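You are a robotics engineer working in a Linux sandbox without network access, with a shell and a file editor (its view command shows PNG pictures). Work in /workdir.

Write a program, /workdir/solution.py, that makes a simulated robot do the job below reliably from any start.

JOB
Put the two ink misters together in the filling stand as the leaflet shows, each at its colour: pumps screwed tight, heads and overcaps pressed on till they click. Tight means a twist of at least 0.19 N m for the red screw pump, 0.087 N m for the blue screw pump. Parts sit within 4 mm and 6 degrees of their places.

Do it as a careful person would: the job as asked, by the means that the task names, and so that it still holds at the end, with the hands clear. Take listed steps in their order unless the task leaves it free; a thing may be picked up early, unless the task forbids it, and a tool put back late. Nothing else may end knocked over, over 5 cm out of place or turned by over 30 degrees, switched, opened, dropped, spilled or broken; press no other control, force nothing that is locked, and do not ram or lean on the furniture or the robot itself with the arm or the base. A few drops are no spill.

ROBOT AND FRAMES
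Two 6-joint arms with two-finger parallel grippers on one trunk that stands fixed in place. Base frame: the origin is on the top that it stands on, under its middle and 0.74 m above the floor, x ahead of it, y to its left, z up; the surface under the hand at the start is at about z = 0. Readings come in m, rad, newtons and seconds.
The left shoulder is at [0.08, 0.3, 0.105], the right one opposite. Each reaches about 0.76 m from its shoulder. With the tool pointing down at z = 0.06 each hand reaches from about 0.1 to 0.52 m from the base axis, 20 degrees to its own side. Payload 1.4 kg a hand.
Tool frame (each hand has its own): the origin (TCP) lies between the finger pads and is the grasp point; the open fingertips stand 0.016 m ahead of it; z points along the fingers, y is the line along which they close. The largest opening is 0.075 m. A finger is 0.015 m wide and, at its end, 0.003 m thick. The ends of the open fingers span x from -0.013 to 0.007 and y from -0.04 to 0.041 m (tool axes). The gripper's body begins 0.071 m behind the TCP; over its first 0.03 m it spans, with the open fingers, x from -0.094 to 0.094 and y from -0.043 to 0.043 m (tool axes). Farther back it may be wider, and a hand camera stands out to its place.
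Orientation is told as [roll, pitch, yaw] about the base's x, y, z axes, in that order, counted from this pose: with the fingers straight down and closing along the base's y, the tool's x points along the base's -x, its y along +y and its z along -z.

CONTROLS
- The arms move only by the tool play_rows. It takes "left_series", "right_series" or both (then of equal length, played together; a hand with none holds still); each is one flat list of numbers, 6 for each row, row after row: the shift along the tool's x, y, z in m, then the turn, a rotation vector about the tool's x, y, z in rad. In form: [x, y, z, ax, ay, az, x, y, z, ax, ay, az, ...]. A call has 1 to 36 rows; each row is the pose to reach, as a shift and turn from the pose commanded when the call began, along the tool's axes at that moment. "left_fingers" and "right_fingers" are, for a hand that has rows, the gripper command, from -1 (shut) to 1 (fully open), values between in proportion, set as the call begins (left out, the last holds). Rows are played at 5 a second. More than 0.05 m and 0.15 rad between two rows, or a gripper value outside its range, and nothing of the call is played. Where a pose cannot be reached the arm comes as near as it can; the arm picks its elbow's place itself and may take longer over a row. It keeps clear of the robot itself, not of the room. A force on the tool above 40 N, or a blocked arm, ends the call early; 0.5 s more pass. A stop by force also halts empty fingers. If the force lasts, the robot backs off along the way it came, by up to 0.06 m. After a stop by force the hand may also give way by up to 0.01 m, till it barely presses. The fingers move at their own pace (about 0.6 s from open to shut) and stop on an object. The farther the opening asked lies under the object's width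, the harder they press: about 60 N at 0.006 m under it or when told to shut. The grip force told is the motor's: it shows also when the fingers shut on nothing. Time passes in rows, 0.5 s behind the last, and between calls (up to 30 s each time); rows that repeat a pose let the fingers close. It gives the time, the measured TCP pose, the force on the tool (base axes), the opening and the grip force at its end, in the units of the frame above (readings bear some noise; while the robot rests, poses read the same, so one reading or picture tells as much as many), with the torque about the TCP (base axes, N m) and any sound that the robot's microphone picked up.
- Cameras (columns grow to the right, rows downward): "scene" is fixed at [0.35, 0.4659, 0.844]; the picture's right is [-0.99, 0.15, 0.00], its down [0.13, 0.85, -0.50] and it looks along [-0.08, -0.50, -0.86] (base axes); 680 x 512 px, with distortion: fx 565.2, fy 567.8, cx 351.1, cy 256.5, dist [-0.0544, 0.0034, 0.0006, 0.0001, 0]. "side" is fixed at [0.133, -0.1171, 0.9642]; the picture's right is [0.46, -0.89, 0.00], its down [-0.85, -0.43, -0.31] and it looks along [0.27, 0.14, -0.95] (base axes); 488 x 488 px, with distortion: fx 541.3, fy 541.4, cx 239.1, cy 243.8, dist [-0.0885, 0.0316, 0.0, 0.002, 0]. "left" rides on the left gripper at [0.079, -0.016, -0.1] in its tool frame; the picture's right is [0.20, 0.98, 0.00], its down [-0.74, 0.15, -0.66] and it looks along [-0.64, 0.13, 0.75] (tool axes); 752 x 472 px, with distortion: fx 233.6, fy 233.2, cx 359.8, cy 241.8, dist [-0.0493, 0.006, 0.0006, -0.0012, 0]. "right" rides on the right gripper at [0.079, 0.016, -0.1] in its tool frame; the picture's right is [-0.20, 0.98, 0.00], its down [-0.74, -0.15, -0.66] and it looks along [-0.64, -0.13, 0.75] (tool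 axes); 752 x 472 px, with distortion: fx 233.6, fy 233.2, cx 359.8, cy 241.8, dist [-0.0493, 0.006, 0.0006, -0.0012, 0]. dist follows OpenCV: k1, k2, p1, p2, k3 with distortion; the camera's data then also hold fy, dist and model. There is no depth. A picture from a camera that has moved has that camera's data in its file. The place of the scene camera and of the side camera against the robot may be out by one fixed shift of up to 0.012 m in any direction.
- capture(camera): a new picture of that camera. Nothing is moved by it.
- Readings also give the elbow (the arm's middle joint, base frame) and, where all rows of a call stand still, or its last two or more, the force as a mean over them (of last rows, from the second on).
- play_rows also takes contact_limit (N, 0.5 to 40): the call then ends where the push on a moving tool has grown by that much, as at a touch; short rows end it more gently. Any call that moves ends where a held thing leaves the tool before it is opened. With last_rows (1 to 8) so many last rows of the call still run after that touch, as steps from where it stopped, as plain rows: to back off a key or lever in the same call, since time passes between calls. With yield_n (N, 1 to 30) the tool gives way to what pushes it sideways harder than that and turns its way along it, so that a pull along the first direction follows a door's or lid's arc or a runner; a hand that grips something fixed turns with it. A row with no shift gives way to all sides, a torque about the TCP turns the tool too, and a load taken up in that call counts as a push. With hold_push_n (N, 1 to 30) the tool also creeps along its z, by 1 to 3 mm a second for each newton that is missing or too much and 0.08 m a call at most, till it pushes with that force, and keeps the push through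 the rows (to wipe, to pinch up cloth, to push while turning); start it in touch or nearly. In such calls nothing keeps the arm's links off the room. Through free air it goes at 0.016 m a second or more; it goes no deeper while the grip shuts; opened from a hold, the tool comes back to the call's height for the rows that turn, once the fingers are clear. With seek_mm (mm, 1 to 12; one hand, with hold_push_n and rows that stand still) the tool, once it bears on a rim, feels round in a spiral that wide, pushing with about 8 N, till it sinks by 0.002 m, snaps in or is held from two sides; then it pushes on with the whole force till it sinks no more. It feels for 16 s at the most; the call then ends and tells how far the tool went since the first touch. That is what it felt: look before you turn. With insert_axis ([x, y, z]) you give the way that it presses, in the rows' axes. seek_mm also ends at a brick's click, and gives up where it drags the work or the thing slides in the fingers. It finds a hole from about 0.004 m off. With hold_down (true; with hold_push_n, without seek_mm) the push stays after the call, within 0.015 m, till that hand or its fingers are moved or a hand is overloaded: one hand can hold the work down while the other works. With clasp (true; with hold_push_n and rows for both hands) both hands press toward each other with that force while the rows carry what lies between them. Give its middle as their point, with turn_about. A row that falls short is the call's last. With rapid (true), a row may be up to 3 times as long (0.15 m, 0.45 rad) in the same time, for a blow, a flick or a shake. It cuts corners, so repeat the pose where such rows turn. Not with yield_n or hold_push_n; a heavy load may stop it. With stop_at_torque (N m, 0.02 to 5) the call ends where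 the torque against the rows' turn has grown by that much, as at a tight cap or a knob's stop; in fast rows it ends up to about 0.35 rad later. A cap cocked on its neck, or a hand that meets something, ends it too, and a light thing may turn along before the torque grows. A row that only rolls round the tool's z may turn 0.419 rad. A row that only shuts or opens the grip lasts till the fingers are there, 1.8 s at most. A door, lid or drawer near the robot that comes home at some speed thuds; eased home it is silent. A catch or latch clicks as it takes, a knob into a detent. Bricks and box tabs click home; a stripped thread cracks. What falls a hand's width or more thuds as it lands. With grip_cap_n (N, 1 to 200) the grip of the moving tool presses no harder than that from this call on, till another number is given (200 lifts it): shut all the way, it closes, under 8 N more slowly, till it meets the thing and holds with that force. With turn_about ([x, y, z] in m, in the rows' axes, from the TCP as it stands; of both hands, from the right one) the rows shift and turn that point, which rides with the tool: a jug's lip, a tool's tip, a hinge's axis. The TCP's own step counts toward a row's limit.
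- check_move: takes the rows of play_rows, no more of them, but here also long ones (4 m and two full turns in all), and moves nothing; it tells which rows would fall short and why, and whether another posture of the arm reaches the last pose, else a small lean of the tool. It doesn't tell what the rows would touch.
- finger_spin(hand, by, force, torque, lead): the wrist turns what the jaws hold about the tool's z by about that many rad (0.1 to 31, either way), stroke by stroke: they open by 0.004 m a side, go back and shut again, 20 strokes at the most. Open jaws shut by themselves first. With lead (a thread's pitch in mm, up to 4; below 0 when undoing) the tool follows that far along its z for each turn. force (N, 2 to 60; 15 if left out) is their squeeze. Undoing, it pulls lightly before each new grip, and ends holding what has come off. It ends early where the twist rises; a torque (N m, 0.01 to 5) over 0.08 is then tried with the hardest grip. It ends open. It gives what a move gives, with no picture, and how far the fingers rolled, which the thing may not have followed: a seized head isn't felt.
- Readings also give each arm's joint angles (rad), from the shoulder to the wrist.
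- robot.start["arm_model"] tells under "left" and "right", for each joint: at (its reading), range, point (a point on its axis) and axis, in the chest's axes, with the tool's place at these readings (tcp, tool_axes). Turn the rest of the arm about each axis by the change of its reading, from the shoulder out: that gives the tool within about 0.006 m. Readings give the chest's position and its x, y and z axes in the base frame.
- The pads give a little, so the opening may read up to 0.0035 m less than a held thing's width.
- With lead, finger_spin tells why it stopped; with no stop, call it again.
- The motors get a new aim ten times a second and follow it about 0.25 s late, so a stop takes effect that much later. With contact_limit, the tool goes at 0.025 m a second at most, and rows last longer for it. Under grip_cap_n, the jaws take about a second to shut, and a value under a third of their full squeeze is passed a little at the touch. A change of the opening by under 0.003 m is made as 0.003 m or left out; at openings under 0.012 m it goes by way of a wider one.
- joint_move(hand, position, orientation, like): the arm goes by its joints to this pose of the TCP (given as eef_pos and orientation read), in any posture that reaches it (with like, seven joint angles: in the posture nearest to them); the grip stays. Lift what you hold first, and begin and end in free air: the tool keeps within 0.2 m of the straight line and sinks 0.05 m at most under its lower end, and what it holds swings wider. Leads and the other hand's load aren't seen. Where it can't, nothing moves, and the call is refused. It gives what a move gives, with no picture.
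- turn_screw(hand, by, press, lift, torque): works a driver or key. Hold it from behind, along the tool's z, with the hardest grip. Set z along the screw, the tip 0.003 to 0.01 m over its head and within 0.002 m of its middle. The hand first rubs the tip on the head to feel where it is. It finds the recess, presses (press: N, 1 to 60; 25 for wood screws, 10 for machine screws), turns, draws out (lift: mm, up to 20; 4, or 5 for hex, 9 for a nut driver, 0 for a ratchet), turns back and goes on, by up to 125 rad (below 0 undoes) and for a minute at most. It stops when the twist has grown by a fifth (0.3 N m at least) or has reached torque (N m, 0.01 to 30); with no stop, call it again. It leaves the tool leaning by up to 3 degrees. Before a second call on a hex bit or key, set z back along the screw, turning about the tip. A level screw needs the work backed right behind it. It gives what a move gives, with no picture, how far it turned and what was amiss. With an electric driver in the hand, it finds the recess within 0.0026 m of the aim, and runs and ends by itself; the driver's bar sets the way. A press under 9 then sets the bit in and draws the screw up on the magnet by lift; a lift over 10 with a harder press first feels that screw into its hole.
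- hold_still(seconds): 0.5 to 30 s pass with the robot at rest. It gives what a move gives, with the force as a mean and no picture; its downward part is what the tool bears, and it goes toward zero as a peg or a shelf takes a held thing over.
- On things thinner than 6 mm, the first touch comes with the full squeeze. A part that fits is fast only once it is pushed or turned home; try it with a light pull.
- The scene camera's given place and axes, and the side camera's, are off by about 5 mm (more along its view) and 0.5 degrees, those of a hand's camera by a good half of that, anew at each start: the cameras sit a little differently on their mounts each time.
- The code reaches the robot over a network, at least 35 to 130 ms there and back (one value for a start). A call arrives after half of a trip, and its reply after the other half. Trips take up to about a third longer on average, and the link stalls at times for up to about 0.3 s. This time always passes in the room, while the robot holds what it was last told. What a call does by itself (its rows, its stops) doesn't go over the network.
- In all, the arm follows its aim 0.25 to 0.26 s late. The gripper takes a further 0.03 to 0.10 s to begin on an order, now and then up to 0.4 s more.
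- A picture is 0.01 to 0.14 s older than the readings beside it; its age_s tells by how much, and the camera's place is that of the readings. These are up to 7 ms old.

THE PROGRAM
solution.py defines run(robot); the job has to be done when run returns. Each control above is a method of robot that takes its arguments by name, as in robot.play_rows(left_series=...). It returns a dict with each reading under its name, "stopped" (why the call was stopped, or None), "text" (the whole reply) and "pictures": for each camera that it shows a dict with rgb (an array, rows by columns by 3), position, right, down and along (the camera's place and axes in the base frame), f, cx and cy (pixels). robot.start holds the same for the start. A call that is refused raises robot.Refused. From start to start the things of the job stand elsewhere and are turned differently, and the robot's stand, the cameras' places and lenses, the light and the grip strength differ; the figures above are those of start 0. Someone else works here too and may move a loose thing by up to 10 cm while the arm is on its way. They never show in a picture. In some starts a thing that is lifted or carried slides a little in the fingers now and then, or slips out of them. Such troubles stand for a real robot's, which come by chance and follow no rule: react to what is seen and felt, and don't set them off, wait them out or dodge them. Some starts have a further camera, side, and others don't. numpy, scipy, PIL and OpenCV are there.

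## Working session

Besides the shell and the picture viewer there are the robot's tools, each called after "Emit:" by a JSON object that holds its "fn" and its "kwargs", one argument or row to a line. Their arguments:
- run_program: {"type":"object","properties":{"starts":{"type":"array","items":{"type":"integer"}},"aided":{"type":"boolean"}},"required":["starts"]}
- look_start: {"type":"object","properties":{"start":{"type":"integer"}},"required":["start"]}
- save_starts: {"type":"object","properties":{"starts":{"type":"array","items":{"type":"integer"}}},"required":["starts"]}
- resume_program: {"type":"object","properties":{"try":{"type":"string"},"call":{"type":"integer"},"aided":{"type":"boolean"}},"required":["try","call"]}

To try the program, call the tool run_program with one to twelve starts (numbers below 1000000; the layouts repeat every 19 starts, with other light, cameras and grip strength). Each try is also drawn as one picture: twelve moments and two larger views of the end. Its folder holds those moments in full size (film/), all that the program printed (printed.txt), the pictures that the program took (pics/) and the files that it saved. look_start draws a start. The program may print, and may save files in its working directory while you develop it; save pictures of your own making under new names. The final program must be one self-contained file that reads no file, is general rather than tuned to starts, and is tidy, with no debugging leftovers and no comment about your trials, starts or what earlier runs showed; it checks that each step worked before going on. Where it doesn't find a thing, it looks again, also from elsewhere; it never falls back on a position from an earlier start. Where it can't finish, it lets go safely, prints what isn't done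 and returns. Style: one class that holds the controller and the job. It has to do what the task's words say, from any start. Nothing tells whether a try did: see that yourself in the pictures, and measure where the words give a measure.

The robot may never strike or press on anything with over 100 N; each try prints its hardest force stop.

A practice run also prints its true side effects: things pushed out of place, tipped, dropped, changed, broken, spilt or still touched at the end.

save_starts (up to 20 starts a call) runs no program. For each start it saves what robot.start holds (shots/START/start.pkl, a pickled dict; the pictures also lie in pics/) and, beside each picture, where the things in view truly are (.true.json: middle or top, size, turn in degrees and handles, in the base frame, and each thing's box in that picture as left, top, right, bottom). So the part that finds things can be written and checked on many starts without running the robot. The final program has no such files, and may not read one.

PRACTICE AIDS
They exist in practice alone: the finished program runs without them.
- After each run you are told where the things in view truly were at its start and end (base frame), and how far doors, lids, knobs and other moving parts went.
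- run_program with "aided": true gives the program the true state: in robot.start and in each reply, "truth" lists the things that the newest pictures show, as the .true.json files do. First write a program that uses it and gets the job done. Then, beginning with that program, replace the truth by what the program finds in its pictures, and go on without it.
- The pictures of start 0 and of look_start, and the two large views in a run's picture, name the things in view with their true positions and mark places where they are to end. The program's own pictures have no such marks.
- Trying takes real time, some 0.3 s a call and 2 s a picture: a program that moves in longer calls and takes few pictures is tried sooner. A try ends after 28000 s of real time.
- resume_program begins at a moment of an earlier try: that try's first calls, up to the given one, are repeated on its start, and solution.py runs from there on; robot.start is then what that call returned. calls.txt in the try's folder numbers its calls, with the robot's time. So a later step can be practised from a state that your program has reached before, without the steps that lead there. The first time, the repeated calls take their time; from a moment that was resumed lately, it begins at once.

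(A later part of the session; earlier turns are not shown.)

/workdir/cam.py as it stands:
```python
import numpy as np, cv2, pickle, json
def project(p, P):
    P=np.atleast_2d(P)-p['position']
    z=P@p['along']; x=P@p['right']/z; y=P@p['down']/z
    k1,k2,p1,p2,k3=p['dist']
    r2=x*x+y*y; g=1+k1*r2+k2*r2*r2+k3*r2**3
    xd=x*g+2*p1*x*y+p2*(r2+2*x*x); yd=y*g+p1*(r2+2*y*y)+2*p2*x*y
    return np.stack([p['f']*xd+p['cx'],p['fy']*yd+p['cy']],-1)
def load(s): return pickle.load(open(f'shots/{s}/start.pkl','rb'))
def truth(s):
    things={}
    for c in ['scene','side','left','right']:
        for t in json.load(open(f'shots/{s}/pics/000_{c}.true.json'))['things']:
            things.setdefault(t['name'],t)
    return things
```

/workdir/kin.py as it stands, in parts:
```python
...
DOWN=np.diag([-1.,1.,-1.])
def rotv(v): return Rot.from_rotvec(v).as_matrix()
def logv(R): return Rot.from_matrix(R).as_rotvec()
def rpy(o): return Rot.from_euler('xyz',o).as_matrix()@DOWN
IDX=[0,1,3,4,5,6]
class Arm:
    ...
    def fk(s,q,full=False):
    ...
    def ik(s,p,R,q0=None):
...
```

```bash
cd /workdir; ls -R runs | head -40; cut -c1-900 runs/002_start0/printed.txt; cat runs/002_start0/calls.txt
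```

```text
runs:
002_start0

runs/002_start0:
calls.txt
film
film.png
pics
printed.txt
solution.py

runs/002_start0/film:
00_0s.png
01_0s.png
02_0s.png
03_0s.png
04_0s.png
05_0s.png
06_3s.png
07_3s.png
08_3s.png
09_3s.png
10_3s.png
11_3s.png

runs/002_start0/pics:
000_left.json
000_left.png
000_right.json
000_right.png
000_scene.json
000_scene.png
000_side.json
000_side.png
002_left.json
002_left.png
/workdir/runs/002_start0 ['.link', 'solution.py', 'printed.txt', 'pics'] 3.13.15 (main, Aug  5 2026, 12:25:43) [GCC 15.3.0]
['Refused', 'start']
0.5002901554107666 {'stopped': None, 'text': "time_s: 1.0\nleft_eef_pos: [0.4, 0.2947, 0.1509]\nleft_orientation: [-0.013, -0.014, 0.005]\nleft_force: [-3.5, 0.3, -0.3]\nleft_moment: [0.03, -0.06, 0.05]\nleft_opening: 0.0752\nleft_grip_force: 0.0\nleft_joint angles: [0.007, 0.443, 0.0, 1.176, 1.51, 1.559, 0.014]\nleft_elbow: [0.1928, 0.2989, 0.3438]\nleft hand out of reach, approached as far as the arm can: row 2 (row 2: joint 4 at its end (1 is at the shoulder); short by 0.004 m and 0.0 rad)\nright_eef_pos: [0.4026, -0.2946, 0.1496]\nright_orientation: [0.012, -0.016, -0.007]\nright_force: [-3.7, 0.8, -1.8]\nright_moment: [-0.02, -0.08, 0.02]\nright_opening: 0.0752\nright_grip_force: 0.1\nright_joint angles: [0.007, 0.452, 0.0, 1.168, 1.506, 1.559, 0.014]\nright_elbow: [0.1949, -0.2989, 0.3429]\nright hand out of reach, approached as far as the arm can: row 2 (row 2: joint 4 at its end 
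0.607964277267456 {'stopped': None, 'text': 'taken', 'taken': '', 'truth': [{'name': 'filling stand', 'centre': [0.315, 0.053, 0.023], 'size': [0.17, 0.08, 0.03], 'yaw': -2.0, 'tilt': 0, 'foot_top_z': [0.008, 0.038]}, {'name': 'red spray bottle', 'centre': [0.323, -0.105, 0.051], 'size': [0.035, 0.035, 0.086], 'yaw': 79.0, 'tilt': 0, 'foot_top_z': [0.008, 0.094]}, {'name': 'blue spray bottle', 'centre': [0.385, 0.134, 0.051], 'size': [0.035, 0.035, 0.086], 'yaw': -104.0, 'tilt': 0, 'foot_top_z': [0.008, 0.094]}, {'name': 'red screw pump', 'centre': [0.425, -0.173, 0.066], 'size': [0.027, 0.027, 0.093], 'yaw': -90.0, 'tilt': 0, 'foot_top_z': [0.019, 0.112]}, {'name': 'red spray head', 'centre': [0.349, -0.038, 0.015], 'size': [0.014, 0.014, 0.013], 'yaw': -115.0, 'tilt': 0, 'foot_top_z': [0.008, 0.021]}, {'name': 'red overcap', 'centre': [0.366, 0.292, 0.021], 'size': [0.026, 0.026, 0.031
0.6326093673706055 {'stopped': None, 'text': 'time_s: 2.7\nleft_eef_pos: [0.3967, 0.2948, 0.1516]\nleft_orientation: [-0.012, 0.0, 0.005]\nleft_force: [-2.9, 0.1, -1.1]\nleft_mean force: [-2.09, -0.01, -1.19]\nleft_moment: [0.01, -0.03, 0.02]\nleft_opening: 0.0752\nleft_grip_force: 0.0\nleft_joint angles: [0.007, 0.443, 0.0, 1.176, 1.524, 1.559, 0.014]\nleft_elbow: [0.1928, 0.2989, 0.3438]\nright_eef_pos: [0.4027, -0.2947, 0.1496]\nright_orientation: [0.012, -0.016, -0.007]\nright_force: [-2.0, -0.1, -1.3]\nright_mean force: [-2.61, -0.17, -1.31]\nright_moment: [0.02, -0.06, -0.01]\nright_opening: 0.0752\nright_grip_force: 0.0\nright_joint angles: [0.007, 0.452, 0.0, 1.168, 1.506, 1.559, 0.014]\nright_elbow: [0.1949, -0.2989, 0.3429]\nchest position: [0.0002, -0.0001, 0.1052]\nchest axes: [[1.0, 0.0, 0.0], [0.0, 1.0, 0.0], [0.0, 0.0, 1.0]]', 'time_s': 2.7, 'left_eef_pos': [0.3967, 0.2948
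0.1023716926574707 {'stopped': None, 'text': 'left hand would fall short: row 1, 2 (row 1: joint 4 at its end (1 is at the shoulder); short by 0.099 m and 0.0 rad; no clear posture reaches the last pose from here)', 'left hand would fall short': 'row 1, 2 (row 1: joint 4 at its end (1 is at the shoulder); short by 0.099 m and 0.0 rad; no clear posture reaches the last pose from here)', 'truth': [{'name': 'filling stand', 'centre': [0.315, 0.053, 0.023], 'size': [0.17, 0.08, 0.03], 'yaw': -2.0, 'tilt': 0, 'foot_top_z': [0.008, 0.038]}, {'name': 'red spray bottle', 'centre': [0.323, -0.105, 0.051], 'size': [0.035, 0.035, 0.086], 'yaw': 79.0, 'tilt': 0, 'foot_top_z': [0.008, 0.094]}, {'name': 'blue spray bottle', 'centre': [0.385, 0.134, 0.051], 'size': [0.035, 0.035, 0.086], 'yaw': -104.0, 'tilt': 0, 'foot_top_z': [0.008, 0.094]}, {'name': 'red screw pump', 'centre': [0.425, -0.173, 0.066]
1 1.0 s play_rows
2 1.1 s capture
3 2.7 s hold_still
4 2.8 s check_move
```

View /workdir/runs/002_start0/film.png

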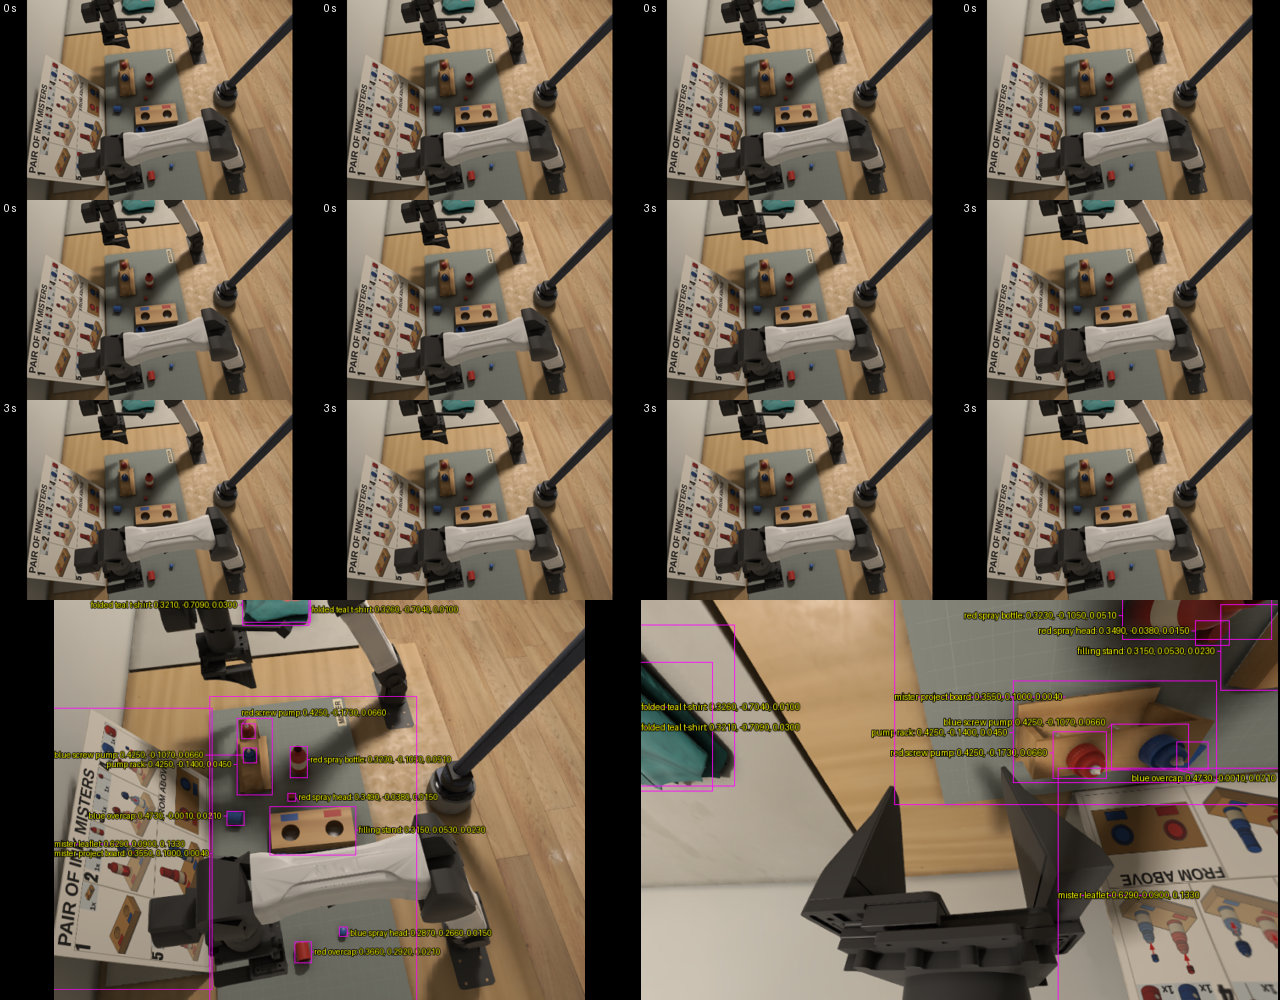

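```bash
cd /workdir; cat > dev.py <<'EOF'
import numpy as np, pickle, time, os
from kin import *
np.set_printoptions(precision=4,suppress=True,linewidth=200)
def RZ(a): return rotv([0,0,a])
def RY(a): return rotv([0,a,0])
def RX(a): return rotv([a,0,0])
class Bot:
    def __init__(s,robot,model=None):
        s.r=robot; s.last=dict(robot.start); s.log=[]
        st=robot.start if 'arm_model' in robot.start else pickle.load(open('/workdir/shots/0/start.pkl','rb'))
        s.arm={h:Arm(st,h) for h in ('left','right')}
        s.cmd={h:s.pose(h) for h in ('left','right')}
        s.f=open('log.txt','w'); s.n=0
    def say(s,*a): print(*a,file=s.f,flush=True)
    def pose(s,h): return np.array(s.last[h+'_eef_pos']),rpy(s.last[h+'_orientation'])
    def q(s,h): return np.array(s.last[h+'_joint angles'])[IDX]
    def call(s,name,**k):
        r=getattr(s.r,name)(**k); s.n+=1
        s.last.update({a:b for a,b in r.items() if a!='pictures'})
        s.log.append(dict(name=name,args=k,reply=r,state=dict(s.last,pictures=None),cmd=dict(s.cmd)))
        known=('time_s','left_eef','left_ori','left_force','left_mo','left_op','left_grip','left_joint','left_elb','right_eef','right_ori','right_force','right_mo','right_op','right_grip','right_joint','right_elb','chest','taken','left_mean','right_mean')
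        extra=[l for l in r['text'].split('\n') if not l.startswith(known)]
        if extra or r['stopped']: s.say('  [%d %s]'%(s.n,name),r['stopped'],extra)
        return r
    def rows(s,h,poses):
        p0,R0=s.cmd[h]
        return [float(x) for p,R in poses for x in np.r_[R0.T@(p-p0),logv(R0.T@R)]]
    def play(s,h,poses,fingers=None,**k):
        a={h+'_series':s.rows(h,poses)}
        if fingers is not None: a[h+'_fingers']=fingers
        s.cmd[h]=poses[-1]
        r=s.call('play_rows',**a,**k)
        return r
    def line(s,a,b,step=0.03,turn=0.12):
        w=logv(b[1]@a[1].T); n=int(max(1,np.ceil(np.linalg.norm(b[0]-a[0])/step),np.ceil(np.linalg.norm(w)/turn)))
        return [(a[0]+(b[0]-a[0])*t,rotv(w*t)@a[1]) for t in np.arange(1,n+1)/n]
    def move(s,h,p,R=None,step=0.03,rest=0,fingers=None,**k):
        R=s.cmd[h][1] if R is None else R
        P=s.line(s.cmd[h],(np.array(p,float),R),step); P+=[P[-1]]*rest
        while P:
            r=s.play(h,P[:36],fingers,**k); P=P[36:]
            if r['stopped']: break
        return r
    def radial(s,h,p): return np.arctan2(p[1]-(0.3 if h=='left' else -0.3),p[0]-0.06)
    def ori(s,h,p,pitch=0,yaw=0):
        return RZ(s.radial(h,p))@RY(-pitch)@RZ(yaw)@DOWN
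    def snap(s,c):
        return s.call('capture',camera=c)['pictures'][c]
    def err(s,h):
        p,R=s.pose(h); return (p-s.cmd[h][0])*1000, np.degrees(logv(R@s.cmd[h][1].T))
    def save(s): pickle.dump(s.log,open('log.pkl','wb'))
    def true(s,name):
        for t in s.last['truth']:
            if t['name']==name: return t
EOF
cat > solution.py <<'EOF'
import sys; sys.path.insert(0,'/workdir')
from dev import *
def run(robot):
    b=Bot(robot)
    rng=np.random.default_rng(1)
    for h,sg in (('right',-1),('left',1)):
        b.move(h,b.cmd[h][0]+[0,0,0.02])
    for h,sg in (('right',-1),('left',1)):
        b.move(h,[0.3,sg*0.3,0.165],DOWN)
    for h,sg in (('right',-1),('left',1)):
        n=0
        while n<24:
            p=np.array([rng.uniform(0.2,0.4),sg*rng.uniform(-0.08,0.3),rng.uniform(0.155,0.2)])
            R=RZ(b.radial(h,p))@RY(-rng.uniform(0,0.5))@RX(rng.uniform(-0.3,0.3))@RZ(rng.uniform(-1.3,1.3))@DOWN
            q,e=b.arm[h].ik(p,R,b.q(h)); a=b.arm[h]
            if e>1e-4 or min((q-a.rng[:,0]).min(),(a.rng[:,1]-q).min())<0.05: continue
            q0,_=a.ik(*b.cmd[h],b.q(h))
            m=int(np.ceil(np.abs(q-q0).max()/0.08))
            P=[a.fk(q0+(q-q0)*t) for t in np.arange(1,m+1)/m]
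            if min(x[0][2] for x in P)<0.15 or m>34: continue
            b.play(h,P+[P[-1]]*2); n+=1
            b.say(h,*b.err(h),'dq',b.q(h)-q,'dir',np.sign(q-q0))
            b.snap(h)
        p=np.array([0.25,sg*0.36,0.165]); q,e=a.ik(p,DOWN); q0,_=a.ik(*b.cmd[h],b.q(h))
        m=int(np.ceil(np.abs(q-q0).max()/0.08))
        b.play(h,[a.fk(q0+(q-q0)*t) for t in np.arange(1,m+1)/m])
    b.snap('scene'); b.snap('side')
    b.save()
EOF
```

```text
(no output)
```

Emit:
{"fn": "run_program", "kwargs": {
  "starts": [0,3]
}}

```text
start 0: the program ran to its end; ended at 169 s after 104 calls; force stops 0; side effects: none; picture: runs/003_start0/film.png
truly, at the start (base frame, m): filling stand middle [0.315, 0.053, 0.023], turned -2.0 degrees; red spray bottle middle [0.323, -0.105, 0.051], turned 79.0 degrees; blue spray bottle middle [0.385, 0.134, 0.051], turned -104.0 degrees; red screw pump middle [0.425, -0.173, 0.066], turned -90.0 degrees; red spray head middle [0.349, -0.038, 0.015], turned -115.0 degrees; red overcap middle [0.366, 0.292, 0.021], turned -88.0 degrees; blue screw pump middle [0.425, -0.107, 0.066], turned -90.0 degrees; blue spray head middle [0.287, 0.266, 0.015], turned 109.0 degrees; blue overcap middle [0.473, -0.001, 0.021], turned 166.0 degrees; pump rack middle [0.425, -0.14, 0.045], turned -90.0 degrees; mister project board middle [0.355, 0.1, 0.004], turned -90.0 degrees; mister leaflet middle [0.629, 0.09, 0.133], turned -91.0 degrees; folded teal t-shirt middle [0.326, -0.704, 0.01], turned -91.0 degrees; folded teal t-shirt middle [0.321, -0.709, 0.03], turned -89.0 degrees
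truly, at the end (base frame, m): filling stand middle [0.315, 0.053, 0.023], turned -2.0 degrees; red spray bottle middle [0.323, -0.105, 0.051], turned 79.0 degrees; blue spray bottle middle [0.385, 0.134, 0.051], turned -104.0 degrees; red screw pump middle [0.425, -0.173, 0.066], turned -90.0 degrees; red spray head middle [0.349, -0.038, 0.015], turned -115.0 degrees; red overcap middle [0.366, 0.292, 0.021], turned -88.0 degrees; blue screw pump middle [0.425, -0.107, 0.066], turned -90.0 degrees; blue spray head middle [0.287, 0.266, 0.015], turned 109.0 degrees; blue overcap middle [0.473, -0.001, 0.021], turned 166.0 degrees; pump rack middle [0.425, -0.14, 0.045], turned -90.0 degrees; mister project board middle [0.355, 0.1, 0.004], turned -90.0 degrees; folded teal t-shirt middle [0.321, -0.709, 0.03], turned -89.0 degrees; folded teal t-shirt middle [0.326, -0.704, 0.01], turned -91.0 degrees

start 3: the program ran to its end; ended at 170 s after 104 calls; force stops 0; side effects: none; picture: runs/003_start3/film.png
truly, at the start (base frame, m): filling stand middle [0.295, -0.027, 0.023], turned 88.0 degrees; red spray bottle middle [0.452, 0.161, 0.051], turned -93.0 degrees; blue spray bottle middle [0.393, 0.195, 0.051], turned 165.0 degrees; red screw pump middle [0.425, -0.273, 0.066], turned -90.0 degrees; red spray head middle [0.294, -0.166, 0.015], turned -176.0 degrees; red overcap middle [0.335, 0.2, 0.024], turned -90.0 degrees; blue screw pump middle [0.425, -0.207, 0.066], turned -90.0 degrees; blue spray head middle [0.33, 0.112, 0.015], turned -114.0 degrees; blue overcap middle [0.397, -0.045, 0.021], turned 1.0 degrees; pump rack middle [0.425, -0.24, 0.045], turned -90.0 degrees; mister project board middle [0.355, 0.0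, 0.004], turned -90.0 degrees; mister leaflet middle [0.625, 0.0, 0.133], turned -90.0 degrees
truly, at the end (base frame, m): filling stand middle [0.295, -0.027, 0.023], turned 88.0 degrees; red spray bottle middle [0.452, 0.161, 0.051], turned -93.0 degrees; blue spray bottle middle [0.393, 0.195, 0.051], turned 165.0 degrees; red screw pump middle [0.425, -0.273, 0.066], turned -90.0 degrees; red spray head middle [0.294, -0.166, 0.015], turned -176.0 degrees; red overcap middle [0.335, 0.2, 0.024], turned -90.0 degrees; blue screw pump middle [0.425, -0.207, 0.066], turned -90.0 degrees; blue spray head middle [0.33, 0.112, 0.015], turned -114.0 degrees; blue overcap middle [0.397, -0.045, 0.021], turned 1.0 degrees; pump rack middle [0.425, -0.24, 0.045], turned -90.0 degrees; mister project board middle [0.355, 0.0, 0.004], turned -90.0 degrees
```

```bash
cd /workdir; head -30 runs/003_start0/log.txt; grep -c '\[.* play' runs/003_start0/log.txt; python3 -c "
import pickle,numpy as np,cv2
L=pickle.load(open('runs/003_start0/log.pkl','rb'))
ims=[p['rgb'] for e in L for c,p in (e['reply']['pictures'] or {}).items() if c in('left','right')]
g=[ims[i] for i in (0,3,6,26,30,35)]
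cv2.imwrite('view/a.png',np.vstack([np.hstack(g[0:2]),np.hstack(g[2:4]),np.hstack(g[4:6])])[:,:,::-1])
"
```

```text
  [1 play_rows] None ["right joints allow a turn about the tool's z of: [2.094, -2.094]"]
  [2 play_rows] None ["left joints allow a turn about the tool's z of: [2.094, -2.094]"]
  [3 play_rows] None ["right joints allow a turn about the tool's z of: [2.094, -2.094]"]
  [4 play_rows] None ["left joints allow a turn about the tool's z of: [2.094, -2.094]"]
  [5 play_rows] None ["right joints allow a turn about the tool's z of: [1.92, -2.443]"]
right [-0.8641  0.2771  0.5111] [0.4695 0.8306 0.6933] dq [-0.0094  0.007  -0.0105  0.0138 -0.0179 -0.0142] dir [ 1. -1.  1. -1.  1.  1.]
  [7 play_rows] None ["right joints allow a turn about the tool's z of: [1.745, -2.618]"]
right [-0.1463 -0.3971 -2.4438] [0.5306 0.1799 0.2268] dq [-0.0088 -0.0048  0.0122 -0.0103 -0.0113 -0.0109] dir [ 1.  1. -1.  1.  1.  1.]
  [9 play_rows] None ["right joints allow a turn about the tool's z of: [3.316, -0.873]"]
right [ 1.7141 -3.4148  0.5319] [ 0.1099 -0.5783 -1.3341] dq [-0.0048 -0.0119  0.0129 -0.0087  0.011   0.0177] dir [ 1.  1. -1.  1. -1. -1.]
  [11 play_rows] None ["right joints allow a turn about the tool's z of: [3.142, -1.047]"]
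right [-4.131   0.7208  0.7453] [0.9096 0.3109 0.6269] dq [-0.0002 -0.0198  0.0164 -0.0033 -0.019  -0.0091] dir [-1.  1. -1. -1.  1.  1.]
  [13 play_rows] None ["right joints allow a turn about the tool's z of: [3.142, -1.047]"]
right [-1.2137 -5.171   1.443 ] [-0.4604 -0.2802 -0.9486] dq [ 0.0005 -0.0127  0.0085  0.0087  0.0148  0.0122] dir [ 1.  1. -1. -1. -1. -1.]
  [15 play_rows] None ["right joints allow a turn about the tool's z of: [2.793, -1.396]"]
right [-3.588   1.2372  1.8056] [ 0.8779 -0.0048  1.0621] dq [ 0.0049 -0.0201  0.0203 -0.0132 -0.0126 -0.0108] dir [-1.  1. -1.  1.  1.  1.]
  [17 play_rows] None ["right joints allow a turn about the tool's z of: [2.793, -1.745]"]
right [-1.5844  3.0582  0.3521] [0.1367 0.8085 0.8913] dq [ 0.0084  0.0076 -0.0097  0.0091 -0.014  -0.0041] dir [-1. -1.  1. -1.  1.  1.]
  [19 play_rows] None ["right joints allow a turn about the tool's z of: [2.094, -2.094]"]
right [ 0.7352 -8.81   -1.7852] [-0.965  -0.6913  0.0515] dq [-0.0052 -0.0216  0.0282  0.0049  0.0159 -0.0139] dir [ 1.  1. -1. -1. -1.  1.]
  [21 play_rows] None ["right joints allow a turn about the tool's z of: [1.571, -2.618]"]
right [-3.2097 -0.6051  2.9425] [ 0.7502 -0.3649  1.1539] dq [ 0.0027 -0.0168  0.0138 -0.0075 -0.0084 -0.016 ] dir [-1.  1. -1.  1.  1.  1.]
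  [23 play_rows] None ["right joints allow a turn about the tool's z of: [1.92, -2.443]"]
right [-2.9436  5.5459  1.3725] [ 0.4757  1.2733 -0.0175] dq [ 0.0131  0.019  -0.0238  0.019  -0.0147  0.0216] dir [-1. -1.  1. -1.  1. -1.]
  [25 play_rows] None ["right joints allow a turn about the tool's z of: [1.396, -2.793]"]
right [-2.5651 -0.8023 -0.616 ] [-0.8884 -0.566   0.5951] dq [ 0.006  -0.0177  0.0189 -0.0108  0.016  -0.0055] dir [-1.  1. -1.  1. -1.  1.]
  [27 play_rows] None ["right joints allow a turn about the tool's z of: [2.094, -2.269]"]
right [-1.8825  1.8023  2.5814] [ 0.1519  0.7649 -0.7415] dq [ 0.004   0.0082 -0.0156  0.0159 -0.0042  0.0195] dir [ 1. -1.  1. -1.  1. -1.]
  [29 play_rows] None ["right joints allow a turn about the tool's z of: [1.396, -2.793]"]
right [-2.8639  2.2114  0.4379] [ 0.4351 -0.4378  1.0349] dq [ 0.0061 -0.0152  0.02   -0.013  -0.0073 -0.0114] dir [-1.  1. -1.  1.  1.  1.]
54
```

View /workdir/view/a.png

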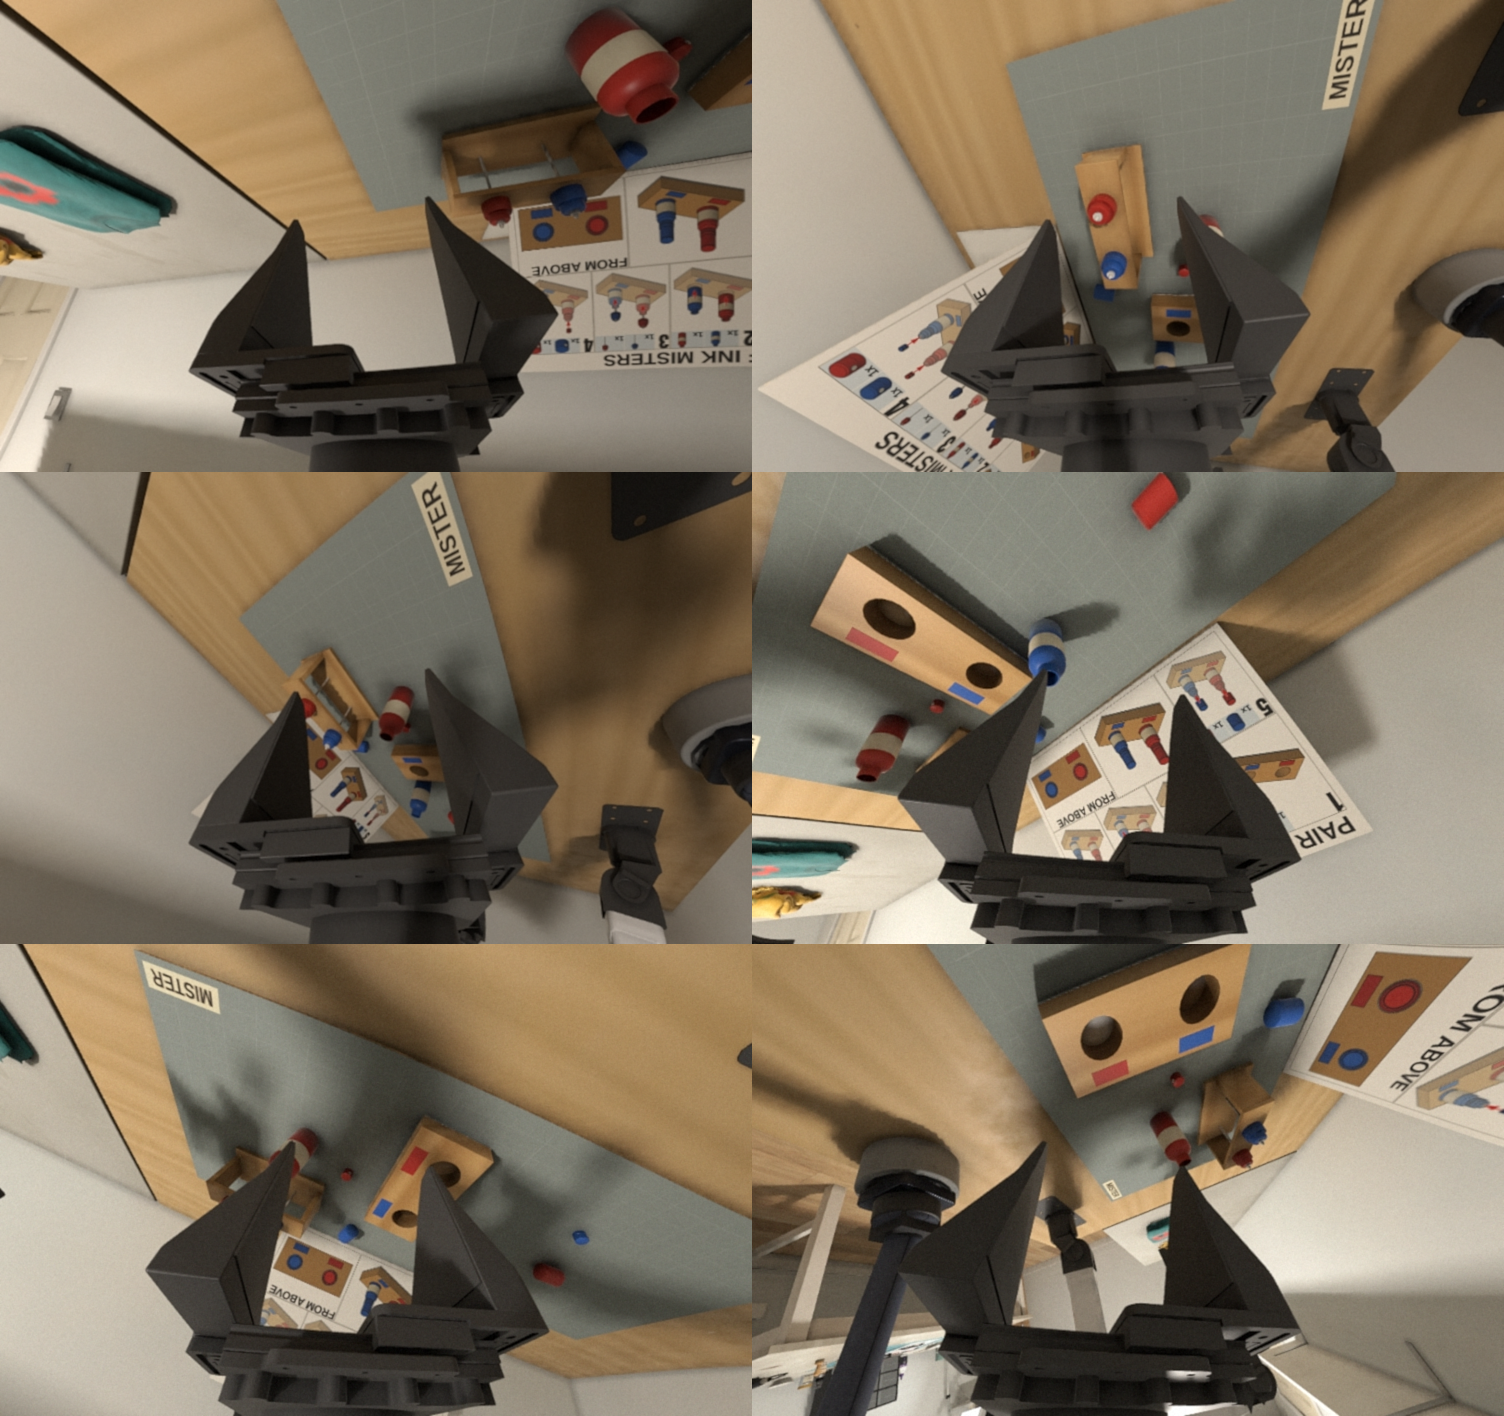

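```bash
cd /workdir; python3 -c "
import pickle,numpy as np,cv2
from cam import *
L=pickle.load(open('runs/003_start0/log.pkl','rb'))
P=[p for e in L for c,p in (e['reply']['pictures'] or {}).items() if c in('left','right')]
xs=np.arange(0.56,0.16,-0.0006); ys=np.arange(0.56,-0.36,-0.0006)
X,Y=np.meshgrid(xs,ys,indexing='ij'); W=np.stack([X,Y,X*0+0.008],-1).reshape(-1,3)
out=[]
for i in (3,26):
    p=P[i]; uv=project(p,W).reshape(*X.shape,2).astype(np.float32)
    uv[((W-p['position'])@p['along']/np.linalg.norm(W-p['position'],axis=1)<0.4).reshape(X.shape)]=-1
    g=np.log(p['rgb'].astype(np.float32).mean(2)+5); h=cv2.GaussianBlur(g,(0,0),0.8)-cv2.GaussianBlur(g,(0,0),3)
    out.append(np.clip(128+2500*cv2.remap(h,uv[...,0],uv[...,1],cv2.INTER_CUBIC),0,255).astype(np.uint8))
cv2.imwrite('view/a.png',np.vstack(out))
"
```

```text
(no output)
```

View /workdir/view/a.png

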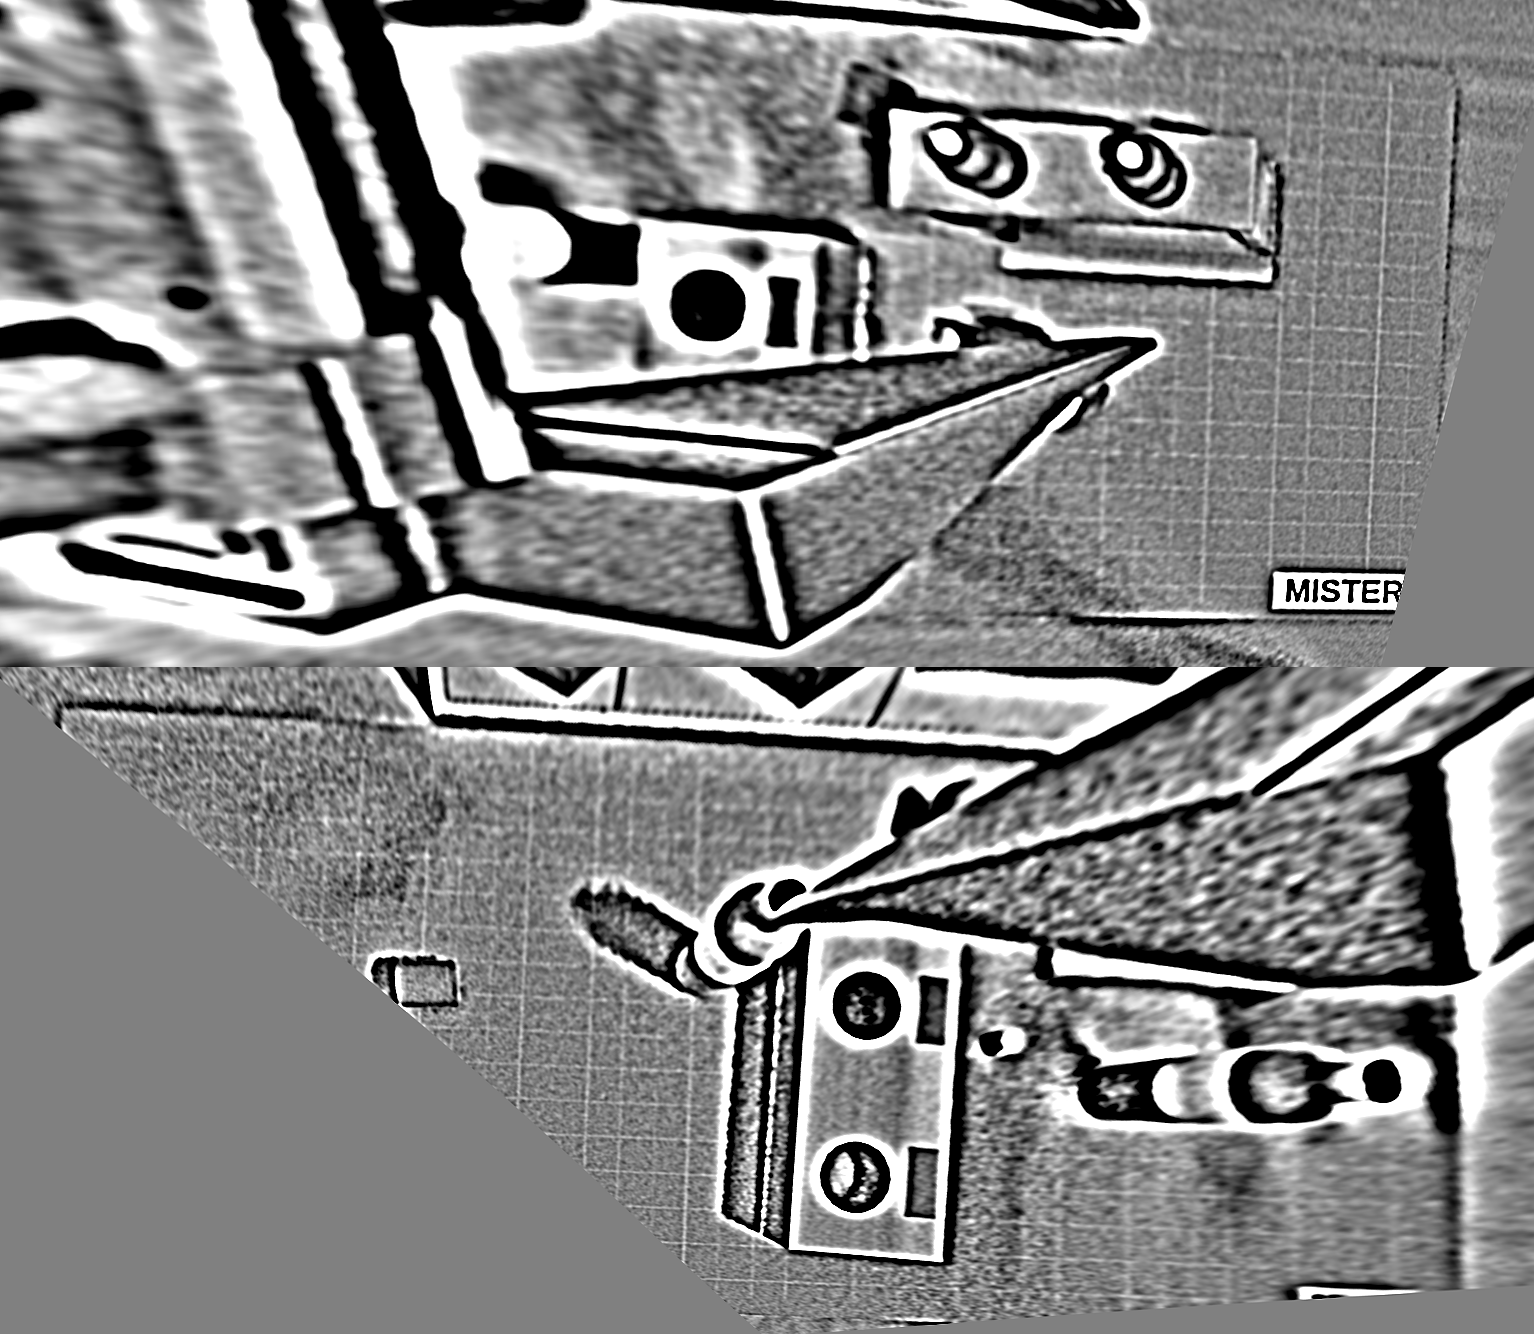

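```bash
cd /workdir; python3 -c "import matplotlib; print(matplotlib.__version__)"; python3 -c "import numba" ; which gcc g++ cc; python3 -c "
import pickle,numpy as np,cv2
from cam import *
out=[]
for s in (4,14,2):
    p=load(s)['pictures']['scene']; c=truth(s)['mister project board']['centre']
    xs=np.arange(0.18,-0.18,-0.0005)+c[0]; ys=np.arange(0.43,-0.43,-0.0005)+c[1]
    X,Y=np.meshgrid(xs,ys,indexing='ij'); W=np.stack([X,Y,X*0+0.008],-1).reshape(-1,3)
    uv=project(p,W).reshape(*X.shape,2).astype(np.float32)
    g=np.log(p['rgb'].astype(np.float32).mean(2)+5); h=cv2.GaussianBlur(g,(0,0),0.5)-cv2.GaussianBlur(g,(0,0),2)
    out.append(np.clip(128+3000*cv2.remap(h,uv[...,0],uv[...,1],cv2.INTER_CUBIC),0,255).astype(np.uint8))
cv2.imwrite('view/a.png',np.vstack(out[:2]))
"
```

```text
Traceback (most recent call last):
  File "<string>", line 1, in <module>
    import matplotlib; print(matplotlib.__version__)
    ^^^^^^^^^^^^^^^^^
ModuleNotFoundError: No module named 'matplotlib'
Traceback (most recent call last):
  File "<string>", line 1, in <module>
    import numba
ModuleNotFoundError: No module named 'numba'
which: no gcc in (/usr/local/sbin:/usr/local/bin:/usr/sbin:/usr/bin:/sbin:/bin)
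which: no g++ in (/usr/local/sbin:/usr/local/bin:/usr/sbin:/usr/bin:/sbin:/bin)
which: no cc in (/usr/local/sbin:/usr/local/bin:/usr/sbin:/usr/bin:/sbin:/bin)
```

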